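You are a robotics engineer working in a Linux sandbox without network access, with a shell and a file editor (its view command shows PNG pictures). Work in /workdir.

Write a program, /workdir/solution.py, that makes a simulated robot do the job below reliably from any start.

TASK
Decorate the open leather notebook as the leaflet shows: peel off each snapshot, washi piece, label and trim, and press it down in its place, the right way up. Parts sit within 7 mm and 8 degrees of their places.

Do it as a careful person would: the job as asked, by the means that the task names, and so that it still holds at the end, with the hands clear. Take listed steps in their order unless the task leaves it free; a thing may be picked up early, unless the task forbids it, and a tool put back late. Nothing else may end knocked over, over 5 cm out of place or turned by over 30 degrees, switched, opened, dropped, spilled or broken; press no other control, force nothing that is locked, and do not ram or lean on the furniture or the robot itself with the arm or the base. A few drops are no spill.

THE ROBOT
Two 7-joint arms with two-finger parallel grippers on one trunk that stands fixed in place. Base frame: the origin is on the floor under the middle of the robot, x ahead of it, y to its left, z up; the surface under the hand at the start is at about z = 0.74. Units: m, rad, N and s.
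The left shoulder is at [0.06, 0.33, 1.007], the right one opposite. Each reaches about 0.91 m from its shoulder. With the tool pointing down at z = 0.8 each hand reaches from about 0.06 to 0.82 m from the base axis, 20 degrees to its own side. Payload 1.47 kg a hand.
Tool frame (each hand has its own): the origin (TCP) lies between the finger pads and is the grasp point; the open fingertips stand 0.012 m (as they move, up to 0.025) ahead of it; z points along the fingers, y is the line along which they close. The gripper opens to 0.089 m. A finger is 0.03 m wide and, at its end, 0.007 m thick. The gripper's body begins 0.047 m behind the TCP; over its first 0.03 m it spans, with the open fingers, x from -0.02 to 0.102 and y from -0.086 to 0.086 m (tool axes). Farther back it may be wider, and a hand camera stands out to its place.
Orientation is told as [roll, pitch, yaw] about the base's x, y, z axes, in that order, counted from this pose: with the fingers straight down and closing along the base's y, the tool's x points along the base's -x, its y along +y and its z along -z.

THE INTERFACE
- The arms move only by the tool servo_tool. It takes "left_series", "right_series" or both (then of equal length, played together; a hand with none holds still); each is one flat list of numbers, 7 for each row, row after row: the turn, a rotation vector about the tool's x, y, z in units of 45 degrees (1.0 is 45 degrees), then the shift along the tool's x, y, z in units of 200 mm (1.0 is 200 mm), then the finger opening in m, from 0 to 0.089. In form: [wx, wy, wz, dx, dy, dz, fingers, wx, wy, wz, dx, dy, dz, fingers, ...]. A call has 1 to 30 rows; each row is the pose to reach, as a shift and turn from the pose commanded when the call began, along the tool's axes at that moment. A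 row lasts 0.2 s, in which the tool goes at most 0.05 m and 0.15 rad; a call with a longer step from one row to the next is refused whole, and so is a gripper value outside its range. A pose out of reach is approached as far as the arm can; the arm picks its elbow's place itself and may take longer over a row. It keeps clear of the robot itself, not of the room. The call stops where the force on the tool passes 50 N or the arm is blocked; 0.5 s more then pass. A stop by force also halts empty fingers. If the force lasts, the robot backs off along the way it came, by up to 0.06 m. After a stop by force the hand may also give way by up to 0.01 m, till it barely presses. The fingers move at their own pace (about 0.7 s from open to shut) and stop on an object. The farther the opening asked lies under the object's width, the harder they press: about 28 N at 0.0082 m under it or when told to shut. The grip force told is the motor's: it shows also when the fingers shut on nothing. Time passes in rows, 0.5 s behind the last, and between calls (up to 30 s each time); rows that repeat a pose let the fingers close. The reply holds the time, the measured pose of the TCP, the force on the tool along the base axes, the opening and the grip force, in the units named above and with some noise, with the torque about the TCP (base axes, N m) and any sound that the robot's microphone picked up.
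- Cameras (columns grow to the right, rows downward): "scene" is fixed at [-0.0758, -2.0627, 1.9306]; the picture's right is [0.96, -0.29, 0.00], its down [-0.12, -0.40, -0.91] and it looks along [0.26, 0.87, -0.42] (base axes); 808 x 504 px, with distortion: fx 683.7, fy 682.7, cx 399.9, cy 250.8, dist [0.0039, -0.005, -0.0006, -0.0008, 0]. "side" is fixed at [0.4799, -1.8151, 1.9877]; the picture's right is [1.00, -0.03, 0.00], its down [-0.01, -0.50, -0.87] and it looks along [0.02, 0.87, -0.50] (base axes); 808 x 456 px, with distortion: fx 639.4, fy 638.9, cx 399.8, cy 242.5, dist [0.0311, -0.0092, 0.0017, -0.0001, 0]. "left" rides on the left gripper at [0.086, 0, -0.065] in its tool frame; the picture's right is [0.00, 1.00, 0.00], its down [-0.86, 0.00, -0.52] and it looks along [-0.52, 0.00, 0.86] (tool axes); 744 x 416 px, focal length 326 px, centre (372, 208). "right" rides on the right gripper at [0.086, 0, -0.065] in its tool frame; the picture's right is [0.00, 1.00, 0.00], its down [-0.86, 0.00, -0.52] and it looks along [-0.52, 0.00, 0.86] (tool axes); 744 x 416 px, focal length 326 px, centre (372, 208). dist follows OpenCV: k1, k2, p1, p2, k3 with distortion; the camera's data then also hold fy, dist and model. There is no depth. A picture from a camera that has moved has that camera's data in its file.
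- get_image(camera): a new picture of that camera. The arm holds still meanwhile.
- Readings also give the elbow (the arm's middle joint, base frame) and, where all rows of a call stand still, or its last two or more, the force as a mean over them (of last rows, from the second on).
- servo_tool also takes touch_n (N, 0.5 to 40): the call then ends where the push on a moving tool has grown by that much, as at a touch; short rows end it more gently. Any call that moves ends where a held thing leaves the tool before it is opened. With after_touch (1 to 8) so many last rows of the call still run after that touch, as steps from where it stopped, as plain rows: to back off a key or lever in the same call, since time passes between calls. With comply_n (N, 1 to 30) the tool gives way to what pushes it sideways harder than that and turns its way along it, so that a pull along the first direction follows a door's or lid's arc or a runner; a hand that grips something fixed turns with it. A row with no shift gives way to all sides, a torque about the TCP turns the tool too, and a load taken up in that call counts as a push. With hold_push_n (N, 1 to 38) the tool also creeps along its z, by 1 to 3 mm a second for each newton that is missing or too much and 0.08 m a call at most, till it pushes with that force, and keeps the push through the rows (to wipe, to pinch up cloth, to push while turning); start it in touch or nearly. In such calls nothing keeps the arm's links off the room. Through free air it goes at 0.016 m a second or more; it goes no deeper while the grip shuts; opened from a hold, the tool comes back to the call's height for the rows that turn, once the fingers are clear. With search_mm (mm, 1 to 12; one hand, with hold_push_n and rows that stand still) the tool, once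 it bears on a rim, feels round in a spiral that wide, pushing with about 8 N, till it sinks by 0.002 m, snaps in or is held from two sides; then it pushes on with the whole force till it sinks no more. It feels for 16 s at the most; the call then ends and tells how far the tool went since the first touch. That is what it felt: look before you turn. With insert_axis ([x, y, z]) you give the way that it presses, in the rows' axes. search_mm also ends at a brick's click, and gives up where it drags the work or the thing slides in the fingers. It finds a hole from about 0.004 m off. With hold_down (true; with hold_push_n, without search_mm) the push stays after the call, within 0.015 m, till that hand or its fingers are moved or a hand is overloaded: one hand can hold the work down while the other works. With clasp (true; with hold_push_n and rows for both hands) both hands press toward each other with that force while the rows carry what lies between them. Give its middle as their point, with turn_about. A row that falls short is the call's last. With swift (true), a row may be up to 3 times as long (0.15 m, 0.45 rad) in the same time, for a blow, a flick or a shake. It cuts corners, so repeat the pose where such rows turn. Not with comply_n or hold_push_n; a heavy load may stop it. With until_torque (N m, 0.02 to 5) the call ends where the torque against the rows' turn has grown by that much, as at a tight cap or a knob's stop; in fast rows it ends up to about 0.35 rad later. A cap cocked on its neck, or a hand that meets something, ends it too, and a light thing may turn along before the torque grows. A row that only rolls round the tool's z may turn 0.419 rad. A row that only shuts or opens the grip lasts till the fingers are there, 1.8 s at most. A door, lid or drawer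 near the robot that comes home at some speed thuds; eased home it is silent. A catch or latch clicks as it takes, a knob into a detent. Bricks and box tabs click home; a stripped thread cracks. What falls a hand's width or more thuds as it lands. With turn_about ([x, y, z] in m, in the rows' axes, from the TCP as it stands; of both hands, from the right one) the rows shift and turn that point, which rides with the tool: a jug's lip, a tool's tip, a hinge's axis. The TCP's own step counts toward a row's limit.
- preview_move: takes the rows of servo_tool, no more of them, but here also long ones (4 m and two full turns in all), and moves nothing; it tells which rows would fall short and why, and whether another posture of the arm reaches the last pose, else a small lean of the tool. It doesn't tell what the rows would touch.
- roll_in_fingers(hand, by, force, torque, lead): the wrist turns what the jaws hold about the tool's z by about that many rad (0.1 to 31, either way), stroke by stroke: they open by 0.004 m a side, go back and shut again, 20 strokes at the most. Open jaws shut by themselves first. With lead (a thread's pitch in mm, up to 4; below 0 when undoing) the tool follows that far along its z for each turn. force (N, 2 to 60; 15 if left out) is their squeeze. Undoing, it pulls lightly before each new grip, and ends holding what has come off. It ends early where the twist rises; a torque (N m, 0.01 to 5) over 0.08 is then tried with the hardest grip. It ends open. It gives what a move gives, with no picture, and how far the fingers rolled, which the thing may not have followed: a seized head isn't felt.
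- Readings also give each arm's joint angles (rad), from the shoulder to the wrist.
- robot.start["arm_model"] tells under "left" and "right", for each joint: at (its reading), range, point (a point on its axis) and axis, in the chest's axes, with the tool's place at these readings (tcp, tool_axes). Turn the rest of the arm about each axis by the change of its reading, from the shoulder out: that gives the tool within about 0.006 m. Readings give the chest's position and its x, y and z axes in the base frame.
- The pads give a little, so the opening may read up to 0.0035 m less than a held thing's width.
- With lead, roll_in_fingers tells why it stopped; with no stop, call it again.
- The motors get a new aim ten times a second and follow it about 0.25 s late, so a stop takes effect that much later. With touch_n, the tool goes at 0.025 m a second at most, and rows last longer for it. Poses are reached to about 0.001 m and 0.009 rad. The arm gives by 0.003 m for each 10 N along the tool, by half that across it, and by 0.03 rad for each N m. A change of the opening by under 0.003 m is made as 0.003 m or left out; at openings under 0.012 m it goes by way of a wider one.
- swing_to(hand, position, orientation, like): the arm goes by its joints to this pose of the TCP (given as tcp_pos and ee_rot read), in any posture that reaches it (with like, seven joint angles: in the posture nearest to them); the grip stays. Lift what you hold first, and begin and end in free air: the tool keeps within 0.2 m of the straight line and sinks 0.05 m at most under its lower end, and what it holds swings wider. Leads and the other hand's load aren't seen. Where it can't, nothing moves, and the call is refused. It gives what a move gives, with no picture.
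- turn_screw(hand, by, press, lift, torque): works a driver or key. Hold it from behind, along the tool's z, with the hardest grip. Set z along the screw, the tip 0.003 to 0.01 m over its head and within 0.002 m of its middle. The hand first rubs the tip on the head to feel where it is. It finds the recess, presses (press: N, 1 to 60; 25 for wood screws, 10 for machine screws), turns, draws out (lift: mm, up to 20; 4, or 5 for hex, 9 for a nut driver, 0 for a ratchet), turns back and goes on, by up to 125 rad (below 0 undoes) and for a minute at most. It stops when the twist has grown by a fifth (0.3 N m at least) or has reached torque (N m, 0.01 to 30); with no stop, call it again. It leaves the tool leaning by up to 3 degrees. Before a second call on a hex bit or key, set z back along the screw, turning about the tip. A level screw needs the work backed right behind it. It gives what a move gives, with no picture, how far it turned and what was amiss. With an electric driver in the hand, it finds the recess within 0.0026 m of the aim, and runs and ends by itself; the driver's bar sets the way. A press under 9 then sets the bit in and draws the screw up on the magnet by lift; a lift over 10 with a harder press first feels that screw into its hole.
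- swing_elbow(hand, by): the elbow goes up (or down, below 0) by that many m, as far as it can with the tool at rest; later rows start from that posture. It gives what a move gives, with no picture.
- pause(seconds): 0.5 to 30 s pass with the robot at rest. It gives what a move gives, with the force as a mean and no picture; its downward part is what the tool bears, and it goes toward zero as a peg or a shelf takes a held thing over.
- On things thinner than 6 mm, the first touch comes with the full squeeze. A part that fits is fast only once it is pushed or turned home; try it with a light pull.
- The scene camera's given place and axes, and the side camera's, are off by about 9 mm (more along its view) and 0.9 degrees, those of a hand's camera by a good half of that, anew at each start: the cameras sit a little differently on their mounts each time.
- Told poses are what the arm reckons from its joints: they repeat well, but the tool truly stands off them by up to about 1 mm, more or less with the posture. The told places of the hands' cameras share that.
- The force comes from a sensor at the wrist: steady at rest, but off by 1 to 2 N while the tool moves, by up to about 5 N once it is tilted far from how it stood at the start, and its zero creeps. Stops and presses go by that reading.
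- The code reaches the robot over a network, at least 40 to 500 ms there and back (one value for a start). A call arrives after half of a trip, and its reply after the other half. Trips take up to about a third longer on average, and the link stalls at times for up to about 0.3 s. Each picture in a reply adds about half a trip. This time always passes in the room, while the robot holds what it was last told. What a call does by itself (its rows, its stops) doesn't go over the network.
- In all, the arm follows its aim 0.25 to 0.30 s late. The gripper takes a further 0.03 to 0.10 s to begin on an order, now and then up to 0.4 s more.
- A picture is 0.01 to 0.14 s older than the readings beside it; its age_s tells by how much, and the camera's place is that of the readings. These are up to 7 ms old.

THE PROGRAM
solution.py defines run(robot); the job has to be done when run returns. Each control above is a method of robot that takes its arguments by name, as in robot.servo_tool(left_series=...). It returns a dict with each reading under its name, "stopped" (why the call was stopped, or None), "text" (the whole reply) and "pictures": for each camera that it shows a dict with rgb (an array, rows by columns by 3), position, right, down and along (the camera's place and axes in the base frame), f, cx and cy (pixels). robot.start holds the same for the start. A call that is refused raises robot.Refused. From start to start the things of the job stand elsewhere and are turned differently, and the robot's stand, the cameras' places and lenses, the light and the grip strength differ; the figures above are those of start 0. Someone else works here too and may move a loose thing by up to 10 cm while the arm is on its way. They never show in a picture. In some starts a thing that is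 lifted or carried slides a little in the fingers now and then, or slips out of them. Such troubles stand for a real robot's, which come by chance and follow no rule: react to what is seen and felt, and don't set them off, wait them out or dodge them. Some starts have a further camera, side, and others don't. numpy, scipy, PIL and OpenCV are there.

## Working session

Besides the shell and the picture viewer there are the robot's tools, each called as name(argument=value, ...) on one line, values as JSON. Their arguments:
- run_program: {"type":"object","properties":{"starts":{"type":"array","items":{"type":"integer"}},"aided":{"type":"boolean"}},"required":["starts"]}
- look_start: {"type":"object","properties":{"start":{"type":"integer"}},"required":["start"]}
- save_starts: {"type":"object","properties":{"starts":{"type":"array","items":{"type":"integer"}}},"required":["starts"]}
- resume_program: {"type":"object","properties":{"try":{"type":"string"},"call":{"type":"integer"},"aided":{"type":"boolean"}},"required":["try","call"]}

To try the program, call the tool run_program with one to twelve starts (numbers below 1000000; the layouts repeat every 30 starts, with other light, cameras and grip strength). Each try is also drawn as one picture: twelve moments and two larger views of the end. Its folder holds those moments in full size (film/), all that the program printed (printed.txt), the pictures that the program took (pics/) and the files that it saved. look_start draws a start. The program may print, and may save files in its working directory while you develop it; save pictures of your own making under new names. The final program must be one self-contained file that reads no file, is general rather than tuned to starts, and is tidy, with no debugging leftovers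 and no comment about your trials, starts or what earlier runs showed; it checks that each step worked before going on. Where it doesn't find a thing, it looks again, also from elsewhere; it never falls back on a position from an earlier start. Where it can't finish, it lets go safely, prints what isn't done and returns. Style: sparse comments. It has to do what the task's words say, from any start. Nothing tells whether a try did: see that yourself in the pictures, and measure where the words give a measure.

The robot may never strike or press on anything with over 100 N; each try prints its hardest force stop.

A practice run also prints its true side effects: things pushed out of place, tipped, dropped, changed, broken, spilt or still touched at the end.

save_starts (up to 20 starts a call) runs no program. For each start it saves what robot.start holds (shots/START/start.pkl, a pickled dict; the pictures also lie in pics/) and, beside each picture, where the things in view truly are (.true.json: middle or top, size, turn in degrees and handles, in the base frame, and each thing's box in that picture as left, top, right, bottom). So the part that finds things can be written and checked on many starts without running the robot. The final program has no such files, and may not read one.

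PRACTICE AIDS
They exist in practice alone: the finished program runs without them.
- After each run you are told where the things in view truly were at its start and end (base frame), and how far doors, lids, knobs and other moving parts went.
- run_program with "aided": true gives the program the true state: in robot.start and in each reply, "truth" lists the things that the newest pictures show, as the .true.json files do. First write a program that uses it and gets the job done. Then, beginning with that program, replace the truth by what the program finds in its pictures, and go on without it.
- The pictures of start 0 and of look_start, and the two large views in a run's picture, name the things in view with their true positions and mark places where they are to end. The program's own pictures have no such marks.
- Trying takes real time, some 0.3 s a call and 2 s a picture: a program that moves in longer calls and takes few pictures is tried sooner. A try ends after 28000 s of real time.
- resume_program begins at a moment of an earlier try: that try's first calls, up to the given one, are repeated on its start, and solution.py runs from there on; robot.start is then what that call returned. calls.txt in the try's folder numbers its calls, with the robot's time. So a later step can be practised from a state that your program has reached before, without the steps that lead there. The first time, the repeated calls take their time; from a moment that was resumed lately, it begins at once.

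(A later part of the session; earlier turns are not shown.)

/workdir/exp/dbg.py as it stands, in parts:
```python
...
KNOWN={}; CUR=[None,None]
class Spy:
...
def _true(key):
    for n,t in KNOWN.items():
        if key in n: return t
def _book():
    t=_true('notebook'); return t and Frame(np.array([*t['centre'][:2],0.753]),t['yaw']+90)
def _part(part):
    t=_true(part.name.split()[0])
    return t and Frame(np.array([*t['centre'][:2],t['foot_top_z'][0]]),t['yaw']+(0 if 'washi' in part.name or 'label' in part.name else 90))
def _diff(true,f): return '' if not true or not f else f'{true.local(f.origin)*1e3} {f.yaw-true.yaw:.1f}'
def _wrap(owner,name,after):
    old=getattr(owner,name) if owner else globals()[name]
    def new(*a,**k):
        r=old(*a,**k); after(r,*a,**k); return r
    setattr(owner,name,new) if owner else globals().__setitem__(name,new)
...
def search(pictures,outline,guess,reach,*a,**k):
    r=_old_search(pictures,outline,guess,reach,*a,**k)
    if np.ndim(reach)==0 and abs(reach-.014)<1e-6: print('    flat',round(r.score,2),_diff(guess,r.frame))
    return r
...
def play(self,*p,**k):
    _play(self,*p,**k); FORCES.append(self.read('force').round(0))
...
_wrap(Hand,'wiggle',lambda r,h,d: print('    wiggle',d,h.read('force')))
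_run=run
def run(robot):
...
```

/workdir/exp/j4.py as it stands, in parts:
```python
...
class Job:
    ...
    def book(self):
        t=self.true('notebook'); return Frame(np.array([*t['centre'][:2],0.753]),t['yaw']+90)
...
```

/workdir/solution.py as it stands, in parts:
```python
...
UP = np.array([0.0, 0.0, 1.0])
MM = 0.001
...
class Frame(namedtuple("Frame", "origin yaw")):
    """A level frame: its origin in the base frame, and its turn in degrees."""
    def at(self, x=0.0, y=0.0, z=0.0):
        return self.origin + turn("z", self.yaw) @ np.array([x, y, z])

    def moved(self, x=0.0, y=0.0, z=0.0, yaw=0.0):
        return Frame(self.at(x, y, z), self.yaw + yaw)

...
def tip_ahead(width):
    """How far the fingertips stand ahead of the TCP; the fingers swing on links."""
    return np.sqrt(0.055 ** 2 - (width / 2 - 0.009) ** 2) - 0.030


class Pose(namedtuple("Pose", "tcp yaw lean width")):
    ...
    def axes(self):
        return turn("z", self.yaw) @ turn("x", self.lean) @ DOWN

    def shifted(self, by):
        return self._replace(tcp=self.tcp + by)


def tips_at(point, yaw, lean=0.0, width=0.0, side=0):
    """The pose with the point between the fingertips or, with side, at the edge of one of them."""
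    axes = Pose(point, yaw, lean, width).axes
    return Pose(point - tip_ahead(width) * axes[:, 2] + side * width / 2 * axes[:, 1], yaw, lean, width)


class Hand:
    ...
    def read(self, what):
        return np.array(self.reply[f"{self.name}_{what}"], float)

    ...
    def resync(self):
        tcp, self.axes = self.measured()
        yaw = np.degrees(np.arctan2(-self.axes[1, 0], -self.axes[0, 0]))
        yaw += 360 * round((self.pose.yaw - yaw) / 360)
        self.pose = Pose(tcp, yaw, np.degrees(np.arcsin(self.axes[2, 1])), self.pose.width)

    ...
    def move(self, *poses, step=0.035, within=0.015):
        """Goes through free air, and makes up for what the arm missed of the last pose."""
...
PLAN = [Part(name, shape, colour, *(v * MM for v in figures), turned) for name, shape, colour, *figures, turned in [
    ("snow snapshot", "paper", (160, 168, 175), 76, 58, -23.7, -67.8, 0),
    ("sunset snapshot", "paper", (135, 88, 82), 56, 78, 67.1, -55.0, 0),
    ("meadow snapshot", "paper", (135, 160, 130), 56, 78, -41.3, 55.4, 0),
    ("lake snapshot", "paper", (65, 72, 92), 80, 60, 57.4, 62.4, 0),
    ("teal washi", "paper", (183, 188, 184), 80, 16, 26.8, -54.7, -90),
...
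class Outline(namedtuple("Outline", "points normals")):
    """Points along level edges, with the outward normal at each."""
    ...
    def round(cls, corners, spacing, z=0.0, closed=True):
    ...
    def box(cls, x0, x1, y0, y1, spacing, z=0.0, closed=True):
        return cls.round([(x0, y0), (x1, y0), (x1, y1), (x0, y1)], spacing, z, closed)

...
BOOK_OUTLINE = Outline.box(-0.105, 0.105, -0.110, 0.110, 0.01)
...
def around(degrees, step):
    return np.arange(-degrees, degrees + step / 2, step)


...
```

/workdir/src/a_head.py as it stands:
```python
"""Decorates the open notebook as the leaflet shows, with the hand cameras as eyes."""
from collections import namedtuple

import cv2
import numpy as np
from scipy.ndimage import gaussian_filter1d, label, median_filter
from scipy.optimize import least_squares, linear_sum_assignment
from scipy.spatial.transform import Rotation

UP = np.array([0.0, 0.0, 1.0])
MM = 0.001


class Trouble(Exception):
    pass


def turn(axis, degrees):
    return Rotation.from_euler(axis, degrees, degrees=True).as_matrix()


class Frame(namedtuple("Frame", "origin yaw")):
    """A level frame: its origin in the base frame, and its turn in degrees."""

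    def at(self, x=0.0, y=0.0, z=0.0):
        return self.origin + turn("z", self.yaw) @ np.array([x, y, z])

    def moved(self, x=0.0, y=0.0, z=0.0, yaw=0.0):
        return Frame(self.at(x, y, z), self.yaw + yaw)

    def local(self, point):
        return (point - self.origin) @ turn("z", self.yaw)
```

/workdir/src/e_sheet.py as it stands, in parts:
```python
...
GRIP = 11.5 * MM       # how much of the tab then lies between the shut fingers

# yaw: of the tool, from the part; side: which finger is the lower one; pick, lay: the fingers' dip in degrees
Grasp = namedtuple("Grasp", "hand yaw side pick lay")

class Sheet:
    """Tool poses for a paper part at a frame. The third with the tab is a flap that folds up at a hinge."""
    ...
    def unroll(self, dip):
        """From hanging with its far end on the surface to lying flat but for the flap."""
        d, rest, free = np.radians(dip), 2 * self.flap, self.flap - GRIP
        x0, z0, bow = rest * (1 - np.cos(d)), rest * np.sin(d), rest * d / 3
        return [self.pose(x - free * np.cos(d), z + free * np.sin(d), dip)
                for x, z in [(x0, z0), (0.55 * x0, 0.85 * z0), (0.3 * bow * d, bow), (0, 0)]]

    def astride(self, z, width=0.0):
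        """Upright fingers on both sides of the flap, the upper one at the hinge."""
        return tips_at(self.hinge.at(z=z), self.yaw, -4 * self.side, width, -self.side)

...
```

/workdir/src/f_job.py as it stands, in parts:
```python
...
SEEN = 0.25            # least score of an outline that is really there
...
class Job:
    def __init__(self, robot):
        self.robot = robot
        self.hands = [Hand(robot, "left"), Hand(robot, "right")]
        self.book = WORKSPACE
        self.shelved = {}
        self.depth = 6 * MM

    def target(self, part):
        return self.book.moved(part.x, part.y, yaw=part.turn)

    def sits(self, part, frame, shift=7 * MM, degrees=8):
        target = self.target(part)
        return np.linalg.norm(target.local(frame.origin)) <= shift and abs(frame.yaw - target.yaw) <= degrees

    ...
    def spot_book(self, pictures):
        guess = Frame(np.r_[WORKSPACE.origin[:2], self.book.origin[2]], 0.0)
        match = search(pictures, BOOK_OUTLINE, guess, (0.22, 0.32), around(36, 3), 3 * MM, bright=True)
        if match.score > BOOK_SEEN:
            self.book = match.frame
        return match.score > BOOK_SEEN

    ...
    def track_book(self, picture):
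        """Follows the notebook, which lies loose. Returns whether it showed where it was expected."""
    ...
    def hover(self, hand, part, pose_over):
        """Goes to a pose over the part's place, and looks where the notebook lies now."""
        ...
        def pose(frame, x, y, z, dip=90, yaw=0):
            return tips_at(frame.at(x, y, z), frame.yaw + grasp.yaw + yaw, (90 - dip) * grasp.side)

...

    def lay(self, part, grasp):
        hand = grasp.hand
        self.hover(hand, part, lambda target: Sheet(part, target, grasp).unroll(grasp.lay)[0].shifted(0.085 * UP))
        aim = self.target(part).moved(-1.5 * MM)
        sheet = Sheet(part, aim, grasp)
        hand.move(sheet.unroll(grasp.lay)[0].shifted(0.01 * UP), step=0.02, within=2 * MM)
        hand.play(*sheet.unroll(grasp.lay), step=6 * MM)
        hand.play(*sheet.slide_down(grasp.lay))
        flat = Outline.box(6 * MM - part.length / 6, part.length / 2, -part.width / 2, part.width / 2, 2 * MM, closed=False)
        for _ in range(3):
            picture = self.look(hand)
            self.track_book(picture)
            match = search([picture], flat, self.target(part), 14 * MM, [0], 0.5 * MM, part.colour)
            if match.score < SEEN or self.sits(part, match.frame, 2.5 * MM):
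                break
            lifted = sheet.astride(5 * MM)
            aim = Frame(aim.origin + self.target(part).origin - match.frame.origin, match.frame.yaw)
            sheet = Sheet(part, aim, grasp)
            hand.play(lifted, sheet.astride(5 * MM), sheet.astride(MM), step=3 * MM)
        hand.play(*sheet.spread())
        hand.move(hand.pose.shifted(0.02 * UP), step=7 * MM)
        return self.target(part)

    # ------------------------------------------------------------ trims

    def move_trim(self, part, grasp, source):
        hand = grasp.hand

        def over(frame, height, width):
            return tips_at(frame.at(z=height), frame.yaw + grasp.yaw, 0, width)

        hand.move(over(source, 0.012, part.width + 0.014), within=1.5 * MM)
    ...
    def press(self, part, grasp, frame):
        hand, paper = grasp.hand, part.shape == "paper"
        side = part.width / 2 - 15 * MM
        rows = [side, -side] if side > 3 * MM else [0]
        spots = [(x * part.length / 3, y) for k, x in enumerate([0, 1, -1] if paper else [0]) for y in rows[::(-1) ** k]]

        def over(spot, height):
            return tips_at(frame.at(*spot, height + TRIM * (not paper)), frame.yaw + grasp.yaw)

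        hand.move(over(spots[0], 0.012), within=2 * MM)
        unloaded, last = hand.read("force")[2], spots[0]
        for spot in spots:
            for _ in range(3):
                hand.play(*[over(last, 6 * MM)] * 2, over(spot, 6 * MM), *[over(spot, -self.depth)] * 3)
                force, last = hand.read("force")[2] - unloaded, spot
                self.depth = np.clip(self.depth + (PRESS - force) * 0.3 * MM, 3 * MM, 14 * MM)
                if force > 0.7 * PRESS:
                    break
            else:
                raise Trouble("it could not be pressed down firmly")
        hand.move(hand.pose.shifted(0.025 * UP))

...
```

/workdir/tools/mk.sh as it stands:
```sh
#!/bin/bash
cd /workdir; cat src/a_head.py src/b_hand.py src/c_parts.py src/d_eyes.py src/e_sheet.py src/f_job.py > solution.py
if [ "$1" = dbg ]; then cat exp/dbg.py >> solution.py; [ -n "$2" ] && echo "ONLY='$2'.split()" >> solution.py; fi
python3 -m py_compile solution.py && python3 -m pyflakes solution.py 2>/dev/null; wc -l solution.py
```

```bash
cd /workdir; cat exp/e10.py exp/k13.py exp/k14.py exp/k15.py exp/k16.py | cut -c1-260; for r in 046 047 048 049 050 051; do echo == $r; cut -c1-170 runs/${r}_start4/printed.txt; done
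```

```text
def run(robot):
    b=Bot(robot); b.g['left']=0.0; N=np.array([0.492,0,0])
    def snap(tag):
        print(tag,b.r['left_tcp_pos'],b.r['left_force'],b.r['right_force']); b.pic('left'); tr(b,'meadow')
    p,R=b.cmd['left']
    b.mv('right',b.cmd['right'][0]+[0.03,-0.03,0.12],g=0.0)
    Rr=rot('z',90)@R0
    Rr=rot('y',5)@Rr
    pr=np.array([0.474,0.055,0.753])-0.025*Rr[:,2]
    goto(b,'right',pr+[0.04,-0.05,0.12],Rr)
    b.go({'right':[(pr+[0.02,0,0.03],Rr),(pr+[0,0,0.004],Rr)]}); b.say('right'); b.pic('right'); b.pic('left')
    for F in (3,6,10,16,25):
        b.mv('right',pr+[0,0,0.002],Rr)
        b.go({'right':[(None,None)]*8},hold_push_n=F); print(F,b.r['right_tcp_pos'],b.r['right_force'],b.r['time_s'],b.r['stopped']); snap('pressed')
        b.mv('right',pr+[0.003,0,0.008],Rr)
        for d in (0.002,0.004):
            b.go({'left':[(p+[-d,0,0],R)]*3}); print('  pull',d,b.r['left_tcp_pos'],b.r['left_force'])
        snap('pulled')
        b.mv('left',p,R)
np.set_printoptions(precision=4,suppress=True,linewidth=200)
def run(robot):
    robot.start=robot.servo_tool(left_series=[0,0,0,0,0,0,0.0])
    h=Hand(robot,'left'); h.pose=h.pose._replace(width=0.0,yaw=h.pose.yaw-360*round((h.pose.yaw-270)/360))
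    def show(tag):
        T=robot.get_image(camera='left')['truth']; t=[t for t in T if 'blue' in t['name']][0]; b=[t for t in T if 'notebook' in t['name']][0]
        print(tag,h.read('force'),h.read('grip_width'),'tipz',round(h.read('tcp_pos')[2]-tip_ahead(0)-.753,4),t['centre'],t['yaw'],t['tilt'],t['foot_top_z'],b['centre'],b['yaw']); return b
    b=show('start')
    part=PLAN[4]; flap=part.length/3; dst=Frame(np.array([*b['centre'][:2],.753]),b['yaw']+90).moved(part.x,part.y); hinge=dst.moved(flap-part.length/2)
    def P(dip,r,w=0.0): 
        d=np.radians(dip); return tips_at(hinge.at(-r*np.cos(d),0,r*np.sin(d)),270,90-dip,w)
    r=flap-GRIP
    h.move(P(80,r),P(93,r),pressing=True); show('upright')
    h.move(P(93,0.008),step=0.003,pressing=True); show('slid')
    h.move(P(93,0.002),step=0.003,pressing=True); show('slid')
    for depth in (2,4,7,12):
        h.move(P(93,-depth*MM),P(93,-depth*MM),step=0.003,pressing=True); show(f'press{depth}')
        h.move(P(93,0.003),P(93,0.003),step=0.003,pressing=True); show('  up')
np.set_printoptions(precision=4,suppress=True,linewidth=200)
def run(robot):
    robot.start=robot.servo_tool(right_series=[0,0,0,0,0,0,0.04])
    h=Hand(robot,'right'); h.pose=h.pose._replace(width=0.04,yaw=h.pose.yaw-360*round((h.pose.yaw+180)/360))
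    def show(tag,key='button'):
        T=robot.get_image(camera='right')['truth']; g=lambda k:([t for t in T if k in t['name']] or [None])[0]; t=g(key); b=g('notebook'); d=g('board')
        print(tag,h.read('force'),h.read('grip_width'),'tipz',round(h.read('tcp_pos')[2]-tip_ahead(h.read('grip_width')),4),t and (t['centre'],t['yaw'],t['tilt'],t['foot_top_z']),b and (b['centre'],b['yaw'],b['tilt']),d and d['centre'])
    src=Frame(np.array([.337,-.26,.787]),0); span=0.022; w=span+0.012
    P=lambda f,z,w: tips_at(f.at(z=z),f.yaw-180,0,w)
    h.move(P(src,0.1,w)); show('above')
    h.move(P(src,0.010,w)); t=h.feel(0.014,3); show(f'touch{t}')
    h.move(h.pose.shifted(1.0*MM*UP),pressing=True); show('down')
    h.move(h.pose._replace(width=span-0.002),h.pose._replace(width=span-0.008),pressing=True); show('shut')
    for k in range(6):
        h.move(h.pose.shifted(1.5*MM*UP),pressing=True); show('lift')
    h.rise(0.88); show('lifted')
    dst=Frame(np.array([.44-.0916,.1-.0243,.753]),0); w=h.pose.width
    h.move(P(dst,0.1,w)); h.move(P(dst,0.012,w)); show('over')
    t=h.feel(0.016,3); show(f'touch{t}')
    base=h.pose
    for d in (0,2,5,10):
        h.move(base.shifted(-d*MM*UP),base.shifted(-d*MM*UP),pressing=True); show(f'press{d}')
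        h.move(base.shifted(4*MM*UP),base.shifted(4*MM*UP),pressing=True); show('   up')
np.set_printoptions(precision=4,suppress=True,linewidth=200)
def run(robot):
    robot.start=robot.servo_tool(right_series=[0,0,0,0,0,0,0.04])
    h=Hand(robot,'right'); h.pose=h.pose._replace(width=0.04,yaw=h.pose.yaw-360*round((h.pose.yaw+180)/360))
    def show(tag,key='heart'):
        T=robot.get_image(camera='right')['truth']; g=lambda k:([t for t in T if k in t['name']] or [None])[0]; t=g(key); b=g('notebook'); d=g('board')
        print(tag,h.read('force'),h.read('grip_width'),round(h.read('tcp_pos')[2]-tip_ahead(h.read('grip_width')),4),t and (t['centre'],t['yaw'],t['tilt']),b and (b['centre'],b['yaw']))
        return t and Frame(np.array([*t['centre'][:2],.753]),t['yaw']+90)
    src=Frame(np.array([.337,-.19,.787]),0); span=0.026; w=span+0.012
    P=lambda f,z,w: tips_at(f.at(z=z),f.yaw-180,0,w)
    h.move(P(src,0.1,w)); h.move(P(src,0.010,w));h.move(P(src,0.0015,w),step=0.004); show('down')
    h.move(h.pose._replace(width=span-0.002),h.pose._replace(width=span-0.008),pressing=True); show('shut')
    for k in range(2):
        h.move(h.pose.shifted(2*MM*UP),pressing=True); show('lift')
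    h.rise(0.88)
    dst=Frame(np.array([.44-.0044,.1-.0195,.753]),0); w=h.pose.width
    h.move(P(dst,0.1,w)); h.move(P(dst,0.012,w)); h.move(P(dst,0.0015,w),step=0.004); show('set')
    h.move(h.pose._replace(width=span+0.008),pressing=True)
    h.move(P(dst,0.015,span+0.008),step=0.005); at=show('free')
    for d in (3,6,14):
        h.move(P(at,0.015,0),P(at,0.015,0),P(at,0.007,0),P(at,0.003,0),P(at,TRIM-d*MM,0),P(at,TRIM-d*MM,0),pressing=True); show(f'press{d}')
        h.move(P(at,0.015,0)); side=at.moved(y=-0.023)
        h.move(P(side,0.015,0),P(side,0.0015,0),step=0.01); h.move(P(side.moved(y=0.006),0.0015,0),step=0.003,pressing=True); at=show('   pushed')
        h.move(P(side,0.0015,0),P(side,0.015,0))
np.set_printoptions(precision=4,suppress=True,linewidth=200)
def run(robot):
    robot.start=robot.servo_tool(left_series=[0,0,0,0,0,0,0.0])
    hand=h=Hand(robot,'left'); h.pose=h.pose._replace(width=0.0,yaw=h.pose.yaw-360*round((h.pose.yaw-270)/360))
    def show(tag):
        T=robot.get_image(camera='left')['truth']; t=[t for t in T if 'blue' in t['name']][0]; b=[t for t in T if 'notebook' in t['name']][0]
        print(tag,h.read('force'),h.read('grip_width'),t['centre'],t['yaw'],t['tilt'],t['foot_top_z'],b['centre'],b['yaw']); return b
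    b=show('start')
    part=PLAN[4]; flap=part.length/3; book=Frame(np.array([*b['centre'][:2],.753]),b['yaw']+90); hinge=book.moved(-0.098,0.03); print('target',hinge.at(flap/2))
    L=2*flap; dip=np.radians(68); yaw=270; G=0.012
    P=lambda x,z,w=0.0: tips_at(hinge.at(x-(flap-G)*np.cos(dip),0,z+(flap-G)*np.sin(dip)),yaw,22,w)
    x0,z0=L*(1-np.cos(dip)),L*np.sin(dip); H=L*dip/3
    hand.move(P(x0,z0+0.02))
    hand.move(P(x0,z0),P(0.55*x0,0.85*z0),P(0.3*H*dip,H),P(0,0.0),step=0.005,pressing=True); show('laid')
    def near(t,lean,w,g=G):
        d=np.radians(90-lean); point=hinge.at(-flap*np.cos(t)+g*np.cos(d),0,flap*np.sin(t)-g*np.sin(d))
        axes=Pose(point,yaw,lean,w).axes
        return Pose(point-tip_ahead(w)*axes[:,2]+w/2*axes[:,1],yaw,lean,w)
    t1=np.arcsin((G+0.003)/flap); w1=flap*np.cos(t1)+flap/2-0.0035; lean1=-np.degrees(0.003/w1)
    rows=[near(dip+(t1-dip)*k,22+(lean1-22)*k,w) for k,w in ((0,0),(.2,0),(.4,.012),(.6,.6*w1),(.8,.8*w1),(1,w1))]
    rows=[near(dip+(t1-dip)*k,22+(lean1-22)*k,k*w1) for k in (.4,.6,.8,1)]
    hand.move(*rows,pressing=True); show('spread')
    pin=rows[-1].shifted(-0.006*UP)
    hand.move(pin,pin,step=0.003,pressing=True); show('pinned')
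    more=flap*(1-np.cos(t1))+0.006
    back=hinge.at(-more/2)-hinge.origin
    hand.move(pin.shifted(back),pin.shifted(back)._replace(width=w1+more),pressing=True); show('wide')
    hand.move(hand.pose.shifted(0.02*UP),step=0.005); show('lifted')
    Q=lambda x,y,z: tips_at(hinge.at(x,y,z),yaw,0,0.0)
    hand.move(Q(-0.02,-0.032,0.02)); hand.move(Q(-0.02,-0.032,-0.0035),step=0.005); show('beside')
    hand.move(Q(-0.02,-0.017,-0.0035),step=0.003,pressing=True); show('pushed')
    hand.move(Q(-0.02,-0.03,-0.0035),Q(-0.02,-0.03,0.03)); show('end')
== 046
0.7 [ 0.3 -0.1  1.3] [0.5 0.3 1.7] [[[0.415, 0.033, 0.753]], [[0.44, 0.1, 0.75]]] drag to 5 [-2.   0.1  2.5] [3.9 0.  0.4] [[[0.415, 0.033, 0.753]], [[0.44, 0.1, 0.75]]]
1.2 [-1.9  0.3  2.6] [-1.9  0.2  2.3] [[[0.415, 0.033, 0.753]], [[0.44, 0.1, 0.75]]] drag to 0 [1.6 0.  2. ] [1.  0.  0.4] [[[0.415, 0.033, 0.753]], [[0.44, 0.1, 0.75]]]
1.8 [-0.3 -0.9  2.5] [ 0.  -0.6  2.4] [[[0.415, 0.033, 0.753]], [[0.44, 0.1, 0.75]]] drag to 5 [-1.5  0.2  2.8] [4.4 0.3 0.4] [[[0.415, 0.033, 0.753]], [[0.44, 0.1, 0.75]
2.4 [-1.7 -0.9  5.4] [-1.  -0.1  2.7] [[[0.416, 0.033, 0.753]], [[0.44, 0.1, 0.75]]] drag to 0 [1.4 0.1 2. ] [0.5 0.3 0.6] [[[0.415, 0.033, 0.753]], [[0.44, 0.1, 0.75]]]
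3.2 [ 0.7 -1.3  6.4] [0.6 0.4 1.4] [[[0.415, 0.033, 0.753]], [[0.44, 0.1, 0.75]]] drag to 5 [-1.4  0.5  2.8] [ 4.4 -0.2  0.4] [[[0.415, 0.033, 0.753]], [[0.44, 0.1, 0.75]
4.2 [-3.3 -2.6  9.3] [-0.1  0.4  1. ] [[[0.416, 0.033, 0.753]], [[0.44, 0.1, 0.75]]] drag to 0 [1.3 0.4 1.4] [0.6 0.1 0.3] [[[0.416, 0.033, 0.753]], [[0.44, 0.1, 0.75]]]
5.5 [-3.  -4.2 10.7] [-0.3 -1.   2.6] [[[0.416, 0.033, 0.753]], [[0.44, 0.1, 0.75]]] drag to 5 [-1.6  0.1  2.4] [3.8 0.3 0.5] [[[0.416, 0.033, 0.753]], [[0.44, 0.1, 0.75]
7.5 [-5.  -3.6 14. ] [-0.6  1.5  2.6] [[[0.416, 0.033, 0.753]], [[0.44, 0.1, 0.75]]] drag to 0 [1.5 0.1 1.8] [ 0.2 -0.2  0.5] [[[0.416, 0.033, 0.753]], [[0.44, 0.1, 0.75]
== 047
(0.44, -0.05) snow:--,--,50,50, sunset:--,--,32,32, meadow:40,32,32,32, lake:50,50,--,--, blue:68,68,76,76, red:58,58,68,68, teal:68,50,50,68, beige:68,68,50,58, yellow:3
(0.44, 0) snow:--,--,50,50, sunset:40,32,32,32, meadow:32,32,32,40, lake:50,50,--,--, blue:58,58,68,68, red:58,50,50,--, teal:68,68,50,58, beige:68,68,58,--, yellow:32,32
(0.44, 0.05) snow:--,--,50,50, sunset:32,32,32,40, meadow:32,32,--,--, lake:50,50,--,--, blue:58,50,50,68, red:58,50,50,--, teal:68,76,58,58, beige:76,--,68,--, yellow:32
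(0.44, 0.1) snow:50,50,50,50, sunset:32,32,32,32, meadow:32,32,--,--, lake:50,50,--,--, blue:58,50,50,68, red:58,50,50,--, teal:76,--,68,--, beige:76,76,--,--, yellow:32,
(0.49, -0.05) snow:--,--,50,50, sunset:--,--,32,32, meadow:32,32,32,32, lake:50,50,--,--, blue:50,50,68,68, red:50,50,50,76, teal:58,50,50,50, beige:68,58,50,50, yellow:3
(0.49, 0.05) snow:--,--,50,50, sunset:32,32,32,32, meadow:32,32,--,--, lake:50,50,--,--, blue:50,50,50,68, red:50,50,50,76, teal:68,68,50,50, beige:68,68,50,--, yellow:32
(0.49, 0.15) snow:50,50,50,50, sunset:32,32,32,32, meadow:32,32,--,--, lake:50,50,--,--, blue:50,50,50,50, red:50,50,50,--, teal:68,68,--,--, beige:68,68,--,--, yellow:32
(0.54, -0.05) snow:--,--,50,50, sunset:--,--,32,32, meadow:32,32,--,--, lake:50,50,--,--, blue:--,--,50,50, red:50,50,50,68, teal:50,50,50,50, beige:58,58,50,--, yellow:3
(0.54, 0.1) snow:--,--,50,50, sunset:32,32,32,32, meadow:32,32,--,--, lake:50,50,--,--, blue:50,50,--,--, red:50,50,50,--, teal:50,68,--,--, beige:50,50,--,--, yellow:32,
(0.59, 0) snow:--,--,50,50, sunset:--,--,32,32, meadow:32,32,--,--, lake:50,50,--,--, blue:50,50,50,50, red:50,50,50,50, teal:50,76,50,68, beige:50,50,76,--, yellow:32,32
(0.59, 0.15) snow:--,--,50,50, sunset:32,32,--,--, meadow:32,32,--,--, lake:50,50,--,--, blue:50,50,--,--, red:50,50,50,--, teal:50,50,--,--, beige:50,50,--,--, yellow:32
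== 048
start [0.2 0.8 3.7] 0.0004 tipz 0.0146 [0.513, 0.117, 0.766] 0.0 4 [0.753, 0.778] [0.445, 0.101, 0.75] -90.0
upright [0.4 0.2 3.5] 0.0004 tipz 0.0161 [0.514, 0.117, 0.766] 0.0 0 [0.753, 0.78] [0.444, 0.101, 0.75] -90.0
slid [-1.   0.3  8.3] 0.0004 tipz 0.0108 [0.514, 0.117, 0.766] 0.0 0 [0.753, 0.78] [0.444, 0.101, 0.75] -90.0
slid [0.  0.1 6.8] 0.0004 tipz 0.004 [0.514, 0.117, 0.766] 0.0 0 [0.753, 0.78] [0.444, 0.101, 0.75] -90.0
press2 [-0.4  0.1  7.8] 0.0004 tipz 0.0004 [0.514, 0.117, 0.766] 0.0 0 [0.753, 0.78] [0.444, 0.101, 0.75] -90.0
  up [-0.5 -1.2  0.2] 0.0004 tipz 0.0014 [0.514, 0.119, 0.767] 0.0 2 [0.753, 0.781] [0.444, 0.102, 0.75] -90.0
press4 [-3.8  2.2 12.7] 0.0004 tipz 0.0003 [0.515, 0.118, 0.766] 0.0 0 [0.753, 0.78] [0.444, 0.102, 0.75] -90.0
  up [ 0.4  0.2 -1.1] 0.0004 tipz 0.001 [0.515, 0.119, 0.767] 0.0 1 [0.753, 0.781] [0.444, 0.102, 0.75] -90.0
press7 [-5.7  3.4 16.8] 0.0004 tipz 0.0003 [0.515, 0.118, 0.766] 0.0 0 [0.753, 0.78] [0.444, 0.102, 0.75] -90.0
  up [0.3 0.1 0.1] 0.0004 tipz 0.0015 [0.515, 0.118, 0.767] 0.0 3 [0.753, 0.781] [0.444, 0.102, 0.75] -90.0
press12 [-8.8  4.4 26.3] 0.0004 tipz 0.0001 [0.516, 0.118, 0.766] 0.0 0 [0.753, 0.78] [0.444, 0.102, 0.75] -90.0
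  up [-0.3  0.2  0.1] 0.0004 tipz 0.0022 [0.515, 0.119, 0.767] 0.0 4 [0.753, 0.782] [0.444, 0.102, 0.75] -90.0
== 049
above [0.  0.4 0. ] 0.034 tipz 0.8874 ([0.337, -0.26, 0.79], -90.0, 0, [0.787, 0.792]) ([0.44, 0.1, 0.75], -90.0, 0) [0.405, 0.1, 0.779]
touchFalse [-2.   0.2  4.1] 0.034 tipz 0.7846 ([0.337, -0.26, 0.788], -90.0, 0, [0.786, 0.791]) ([0.44, 0.1, 0.75], -90.0, 0) [0.405, 0.1, 0.778]
down [ 0.1  0.4 -0.1] 0.034 tipz 0.7851 ([0.337, -0.26, 0.789], -90.0, 0, [0.786, 0.791]) ([0.44, 0.1, 0.75], -90.0, 0) [0.405, 0.1, 0.779]
shut [-3.2 -0.6  6.8] 0.022 tipz 0.7846 ([0.337, -0.259, 0.788], -89.0, 0, [0.786, 0.791]) ([0.44, 0.1, 0.749], -90.0, 0) [0.405, 0.1, 0.778]
lift [-3.2 -1.5  7.8] 0.022 tipz 0.7867 ([0.337, -0.259, 0.79], -89.0, 0, [0.788, 0.793]) ([0.44, 0.1, 0.75], -90.0, 0) [0.405, 0.1, 0.779]
lift [-1.2 -1.1  4. ] 0.022 tipz 0.7871 ([0.337, -0.259, 0.791], -89.0, 0, [0.788, 0.793]) ([0.44, 0.1, 0.75], -90.0, 0) [0.405, 0.1, 0.779]
lift [0.1 0.1 0. ] 0.022 tipz 0.7881 ([0.337, -0.259, 0.792], -89.0, 0, [0.789, 0.794]) ([0.44, 0.1, 0.75], -90.0, 0) [0.405, 0.1, 0.779]
lift [-0.3  0.  -0.3] 0.022 tipz 0.7897 ([0.337, -0.259, 0.794], -89.0, 0, [0.791, 0.796]) ([0.44, 0.1, 0.75], -90.0, 0) [0.405, 0.1, 0.779]
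lift [-0.1  0.2 -0.6] 0.022 tipz 0.7911 ([0.337, -0.259, 0.795], -89.0, 0, [0.792, 0.797]) ([0.44, 0.1, 0.75], -90.0, 0) [0.405, 0.1, 0.779]
lift [ 0.1  0.1 -0.6] 0.022 tipz 0.7924 ([0.337, -0.259, 0.796], -89.0, 0, [0.793, 0.798]) ([0.44, 0.1, 0.75], -90.0, 0) [0.405, 0.1, 0.779]
lifted [-0.1  0.1 -0.5] 0.022 tipz 0.8553 ([0.337, -0.26, 0.859], -89.0, 0, [0.856, 0.861]) ([0.44, 0.1, 0.75], -90.0, 0) [0.405, 0.1, 0.779]
over [ 0.2  0.  -0.4] 0.022 tipz 0.7656 ([0.35, 0.077, 0.77], -89.0, 0, [0.767, 0.772]) ([0.44, 0.1, 0.75], -90.0, 0) [0.405, 0.1, 0.779]
touchTrue [0.5 0.  0.2] 0.022 tipz 0.7533 ([0.35, 0.077, 0.757], -89.0, 0, [0.754, 0.759]) ([0.44, 0.1, 0.75], -90.0, 0) [0.405, 0.1, 0.779]
press0 [ 0.5 -0.2 -0.1] 0.022 tipz 0.7533 ([0.35, 0.077, 0.757], -89.0, 0, [0.754, 0.759]) ([0.44, 0.1, 0.75], -90.0, 0) [0.405, 0.1, 0.779]
   up [ 0.   0.2 -0.2] 0.022 tipz 0.7566 ([0.349, 0.077, 0.76], -89.0, 0, [0.758, 0.763]) ([0.44, 0.1, 0.75], -90.0, 0) [0.405, 0.1, 0.779]
press2 [-0.8 -1.6  3. ] 0.022 tipz 0.7531 ([0.349, 0.077, 0.757], -89.0, 0, [0.754, 0.759]) ([0.44, 0.1, 0.75], -90.0, 0) [0.405, 0.1, 0.779]
   up [-0.2  0.3 -0.1] 0.022 tipz 0.7572 ([0.349, 0.077, 0.761], -89.0, 0, [0.758, 0.763]) ([0.44, 0.1, 0.75], -90.0, 0) [0.405, 0.1, 0.779]
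press5 [-2.6 -3.1 10.6] 0.022 tipz 0.7531 ([0.349, 0.077, 0.757], -89.0, 0, [0.754, 0.759]) ([0.44, 0.1, 0.75], -90.0, 0) [0.405, 0.1, 0.779]
   up [-0.1  0.1 -0.1] 0.022 tipz 0.7571 ([0.35, 0.076, 0.761], -89.0, 0, [0.758, 0.763]) ([0.44, 0.1, 0.75], -90.0, 0) [0.405, 0.1, 0.779]
press10 [ -6.1 -10.   22.2] 0.022 tipz 0.7528 ([0.35, 0.077, 0.757], -89.0, 0, [0.754, 0.759]) ([0.44, 0.1, 0.75], -90.0, 0) [0.405, 0.1, 0.779]
   up [-0.1 -0.1 -0.3] 0.022 tipz 0.7569 ([0.35, 0.077, 0.761], -89.0, 0, [0.758, 0.763]) ([0.44, 0.1, 0.75], -90.0, 0) [0.405, 0.1, 0.779]
== 050
down [-0.3  0.1 -0.3] 0.0369 0.7892 ([0.337, -0.19, 0.79], -90.0, 0) ([0.44, 0.1, 0.75], -90.0)
shut [-0.3 -0.1 -0.5] 0.0256 0.7887 ([0.337, -0.189, 0.79], -90.0, 0) ([0.44, 0.1, 0.75], -90.0)
lift [-0.1 -0.3  0. ] 0.0256 0.7902 ([0.337, -0.189, 0.791], -90.0, 0) ([0.44, 0.1, 0.75], -90.0)
lift [ 0.3 -0.2 -0.2] 0.0256 0.7922 ([0.337, -0.189, 0.793], -90.0, 0) ([0.44, 0.1, 0.75], -90.0)
set [ 0.  -0.1 -0.1] 0.0256 0.7551 ([0.436, 0.081, 0.756], -90.0, 0) ([0.44, 0.1, 0.75], -90.0)
free [0.  0.1 0. ] 0.0344 0.7686 ([0.436, 0.081, 0.755], -89.0, 0) ([0.44, 0.1, 0.75], -90.0)
press3 [-1.7 -1.9  4.9] 0.0 0.7576 ([0.436, 0.081, 0.755], -89.0, 0) ([0.44, 0.1, 0.75], -90.0)
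   pushed [0.2 0.1 0. ] 0.0 0.7556 ([0.436, 0.084, 0.755], -87.0, 0) ([0.44, 0.101, 0.75], -90.0)
press6 [-1.  -1.9  8. ] 0.0 0.7577 ([0.436, 0.084, 0.755], -87.0, 0) ([0.44, 0.101, 0.75], -90.0)
   pushed [-0.2 -2.9  0.7] 0.0 0.7549 ([0.436, 0.085, 0.755], -87.0, 0) ([0.44, 0.101, 0.75], -90.0)
press14 [-7.1 -8.5 23.3] 0.0 0.7573 ([0.436, 0.085, 0.755], -87.0, 0) ([0.44, 0.101, 0.75], -90.0)
   pushed [ 0.  -3.5  1.3] 0.0 0.7548 ([0.436, 0.085, 0.755], -87.0, 0) ([0.44, 0.101, 0.75], -90.0)
== 051
start [-0.3 -0.1  0.5] 0.0004 [0.528, 0.118, 0.809] 2.0 70 [0.771, 0.846] [0.446, 0.101, 0.75] -90.0
target [0.3613 0.131  0.753 ]
laid [1.  0.6 4.5] 0.0004 [0.371, 0.13, 0.765] 0.0 0 [0.753, 0.778] [0.446, 0.101, 0.75] -90.0
spread [-0.2  0.4  1.6] 0.032 [0.363, 0.129, 0.753] 0.0 0 [0.753, 0.753] [0.446, 0.101, 0.75] -90.0
pinned [2.3 0.6 7.7] 0.0328 [0.363, 0.129, 0.753] 0.0 0 [0.753, 0.753] [0.446, 0.101, 0.75] -90.0
wide [2.2 1.2 7.8] 0.0428 [0.363, 0.129, 0.753] 0.0 0 [0.753, 0.753] [0.446, 0.101, 0.75] -90.0
lifted [0.3 0.  0. ] 0.042 [0.363, 0.129, 0.753] 0.0 0 [0.753, 0.753] [0.446, 0.101, 0.75] -90.0
beside [0.  0.2 0.3] 0.0 [0.363, 0.129, 0.753] 0.0 0 [0.753, 0.753] [0.446, 0.101, 0.75] -90.0
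pushed [ 0.1 -1.   0.6] 0.0 [0.363, 0.136, 0.753] -2.0 0 [0.753, 0.754] [0.445, 0.105, 0.75] -92.0
end [0.4 0.3 0.3] 0.0 [0.363, 0.136, 0.753] -2.0 0 [0.753, 0.753] [0.445, 0.105, 0.75] -92.0
```

```bash
cd /workdir; python3 - <<'E'
s=open('/workdir/src/e_sheet.py').read()
i=s.index('    def astride')
s=s[:i]+'''    def stand_up(self, dip):
        free = self.flap - GRIP
        return [self.pose(-free * np.cos(d), free * np.sin(d), np.degrees(d)) for d in np.radians(np.linspace(dip, UPRIGHT, 4)[1:])]

    def astride(self, z, width):
        """The fingers on both sides of the upright flap, the front one over the hinge."""
        return tips_at(self.hinge.at(z=z), self.yaw, (90 - UPRIGHT) * self.side, width, -self.side)

    def pin(self, depth):
        """Loosened a little, the fingers slide down the flap and press on the part."""
        return [self.stand_up(90)[-1]._replace(width=SLOT), self.astride(0, SLOT), *[self.astride(-depth, SLOT)] * 3]

    def spread(self, depth):
        """The front finger stays while the other lets the flap down; the arm lags the fingers by a row."""
        widths = np.linspace(SLOT, self.flap + 6 * MM, 5)
        return [self.astride(-depth, ahead)._replace(width=width) for ahead, width in zip([*widths[1:], widths[-1]], widths)]
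'''
s=s.replace('''
# yaw: of the tool''','''SLOT = 4 * MM          # an opening that guides a flap without holding it
UPRIGHT = 97

# yaw: of the tool''')
open('/workdir/src/e_sheet.py','w').write(s)
s=open('/workdir/src/f_job.py').read()
i=s.index('    def lay('); j=s.index('    # ------------------------------------------------------------ trims')
s=s[:i]+'''    def lay(self, part, grasp):
        hand = grasp.hand
        self.hover(hand, part, lambda target: Sheet(part, target, grasp).unroll(grasp.lay)[0].shifted(0.085 * UP))
        flat = Outline.box(6 * MM - part.length / 6, part.length / 2, -part.width / 2, part.width / 2, 2 * MM, closed=False)
        aim = self.target(part)
        for last in (False, False, True):
            sheet = Sheet(part, aim, grasp)
            way = sheet.unroll(grasp.lay)
            hand.move(way[0].shifted(0.01 * UP), step=0.02, within=2 * MM)
            hand.play(*way, step=6 * MM)
            picture = self.look(hand)
            self.track_book(picture)
            match = search([picture], flat, self.target(part), 14 * MM, [0], 0.5 * MM, part.colour)
            if last or match.score < SEEN or self.sits(part, match.frame, 3.5 * MM):
                break
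            hand.play(*way[-2::-1], way[0].shifted(0.01 * UP), step=6 * MM)
            aim = Frame(aim.origin + self.target(part).origin - match.frame.origin, match.frame.yaw)
        hand.play(*sheet.stand_up(grasp.lay))
        hand.play(*sheet.pin(0.7 * self.depth))
        hand.play(*sheet.spread(0.5 * self.depth))
        hand.move(hand.pose.shifted(0.02 * UP), step=7 * MM)
        return self.target(part)

'''+s[j:]
s=s.replace('''        match = search(pictures, BOOK_OUTLINE, guess, (0.22, 0.32), around(36, 3), 3 * MM, bright=True)
''','''        match = max((search([picture], BOOK_OUTLINE, guess, (0.22, 0.32), around(36, 3), 3 * MM, bright=True)
                     for picture in pictures), key=lambda m: m.score)
''')
s=s.replace('*[over(spot, -self.depth)] * 3)','*[over(spot, -self.depth)] * 3, step=0.012)').replace('self.depth = 6 * MM','self.depth = 8 * MM')
open('/workdir/src/f_job.py','w').write(s)
s=open('/workdir/exp/dbg.py').read()
s=s[:s.index('_run=run')]+'''import pickle as _pickle, os as _os
_look=Job.look; SHOT=[0]
def look(self,hand):
    p=_look(self,hand); p.meta=dict(told=p.told,f=p.f,centre=p.centre,rgb=np.nan_to_num(p.rgb).astype(np.uint8),nan=np.isnan(p.rgb[...,0]),mount=hand.mount,truth=dict(KNOWN),book=tuple(self.book),t=self.robot.t); return p
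Job.look=look
def _keep(kind,pic,part,guess):
    if KNOWN: SHOT[0]+=1; _pickle.dump(dict(pic.meta,kind=kind,part=part.name,guess=tuple(guess)),open(f'shot{SHOT[0]:03d}.pkl','wb'))
_wrap(None,'pinpoint',lambda r,pic,part,guess:_keep('pin',pic,part,guess))
def _s2(r,pics,outline,guess,reach,*a,**k):
    if np.ndim(reach)==0 and abs(reach-.014)<1e-6: _keep('flat',pics[0],CUR[0],guess)
_wrap(None,'search',_s2)
def _stage(self,*p,**k):
    if globals().get('STAGES') and CUR[0] and self.read('tcp_pos')[2]<.80:
        self.robot.get_image(camera=self.name); t=_true(CUR[0].name.split()[0]); part=CUR[0]
        print('      stage',self.robot.t,'F',self.read('force'),'w',self.read('grip_width')*1e3,'tipz',round((self.read('tcp_pos')[2]-tip_ahead(self.read('grip_width'))*-self.axes[2,2]-.753)*1e3,1),_diff(_book().moved(part.x,part.y,yaw=part.turn),_part(part)),t['tilt'],t['foot_top_z'],_book().origin[:2]*1e3)
_wrap(Hand,'play',lambda r,*a,**k:_stage(*a,**k))
_run=run
def run(robot):
    if 'RESUME' in globals():
        robot.start=robot.servo_tool(**{RESUME['hand']+'_series':[0,0,0,0,0,0,RESUME['width']]})
        def prepare(self,count):
            self.book=Frame(np.array([*RESUME['book'],.753]),0.)
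            for h in self.hands:
                h.mount=np.array(RESUME[h.name])*1e-3; h.pose=h.pose._replace(yaw=180.*h.sign); h.resync()
            xy=dict(lake=(58,297),meadow=(46,192),sunset=(46,-192),snow=(56,-297),yellow=(45,382),pink=(45,-382),beige=(-92,215),teal=(-92,165),red=(-92,-165),blue=(-92,-215),wax=(-103,290),gold=(-102,360),purple=(-103,-290),mint=(-103,-360))
            self.shelved={p:self.book.moved(*np.array(xy[p.name.split()[0]])*1e-3,.066 if xy[p.name.split()[0]][0]>0 else .034) for p in PLAN}
            return True
        Job.prepare=prepare
    if 'ONLY' in globals(): PLAN[:]=[p for k in ONLY for p in PLAN if p.name.split()[0]==k]
    if globals().get('NOPRESS'): Job.press=lambda *a:None
    spy=Spy(robot); _run(spy); print('END',spy.t,spy.n,_time.process_time())
'''
open('/workdir/exp/dbg.py','w').write(s)
E
tools/mk.sh dbg "pink yellow lake"; cat > exp/r39.py <<'E'
RESUME=dict(hand='right',width=0.089,book=(.59,.15),left=[3.4,-1.2,.3,1,-6.9,-3.9],right=[4.4,3.4,-6.1,-4.9,-2.5,-1.7])
E
cat exp/r39.py >> solution.py; echo "STAGES=True; NOPRESS=True" >> solution.py; sed -n 55,60p runs/055_start39/calls.txt
```

```text
879 solution.py
55 81.4 s preview_move
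56 85.1 s servo_tool
57 85.3 s get_image
58 86.6 s preview_move
59 86.8 s preview_move
60 89.2 s servo_tool
```

```bash
cd /workdir; ls; wc -l src/*.py exp/dbg.py exp/r39.py; cat tools/mk.sh
```

```text
__pycache__
exp
pics
runs
shots
solution.py
src
start0
tools
view
   33 src/a_head.py
  133 src/b_hand.py
   31 src/c_parts.py
  203 src/d_eyes.py
   63 src/e_sheet.py
  318 src/f_job.py
   97 exp/dbg.py
    1 exp/r39.py
  879 total
#!/bin/bash
cd /workdir; cat src/a_head.py src/b_hand.py src/c_parts.py src/d_eyes.py src/e_sheet.py src/f_job.py > solution.py
if [ "$1" = dbg ]; then cat exp/dbg.py >> solution.py; [ -n "$2" ] && echo "ONLY='$2'.split()" >> solution.py; fi
python3 -m py_compile solution.py && python3 -m pyflakes solution.py 2>/dev/null; wc -l solution.py
```

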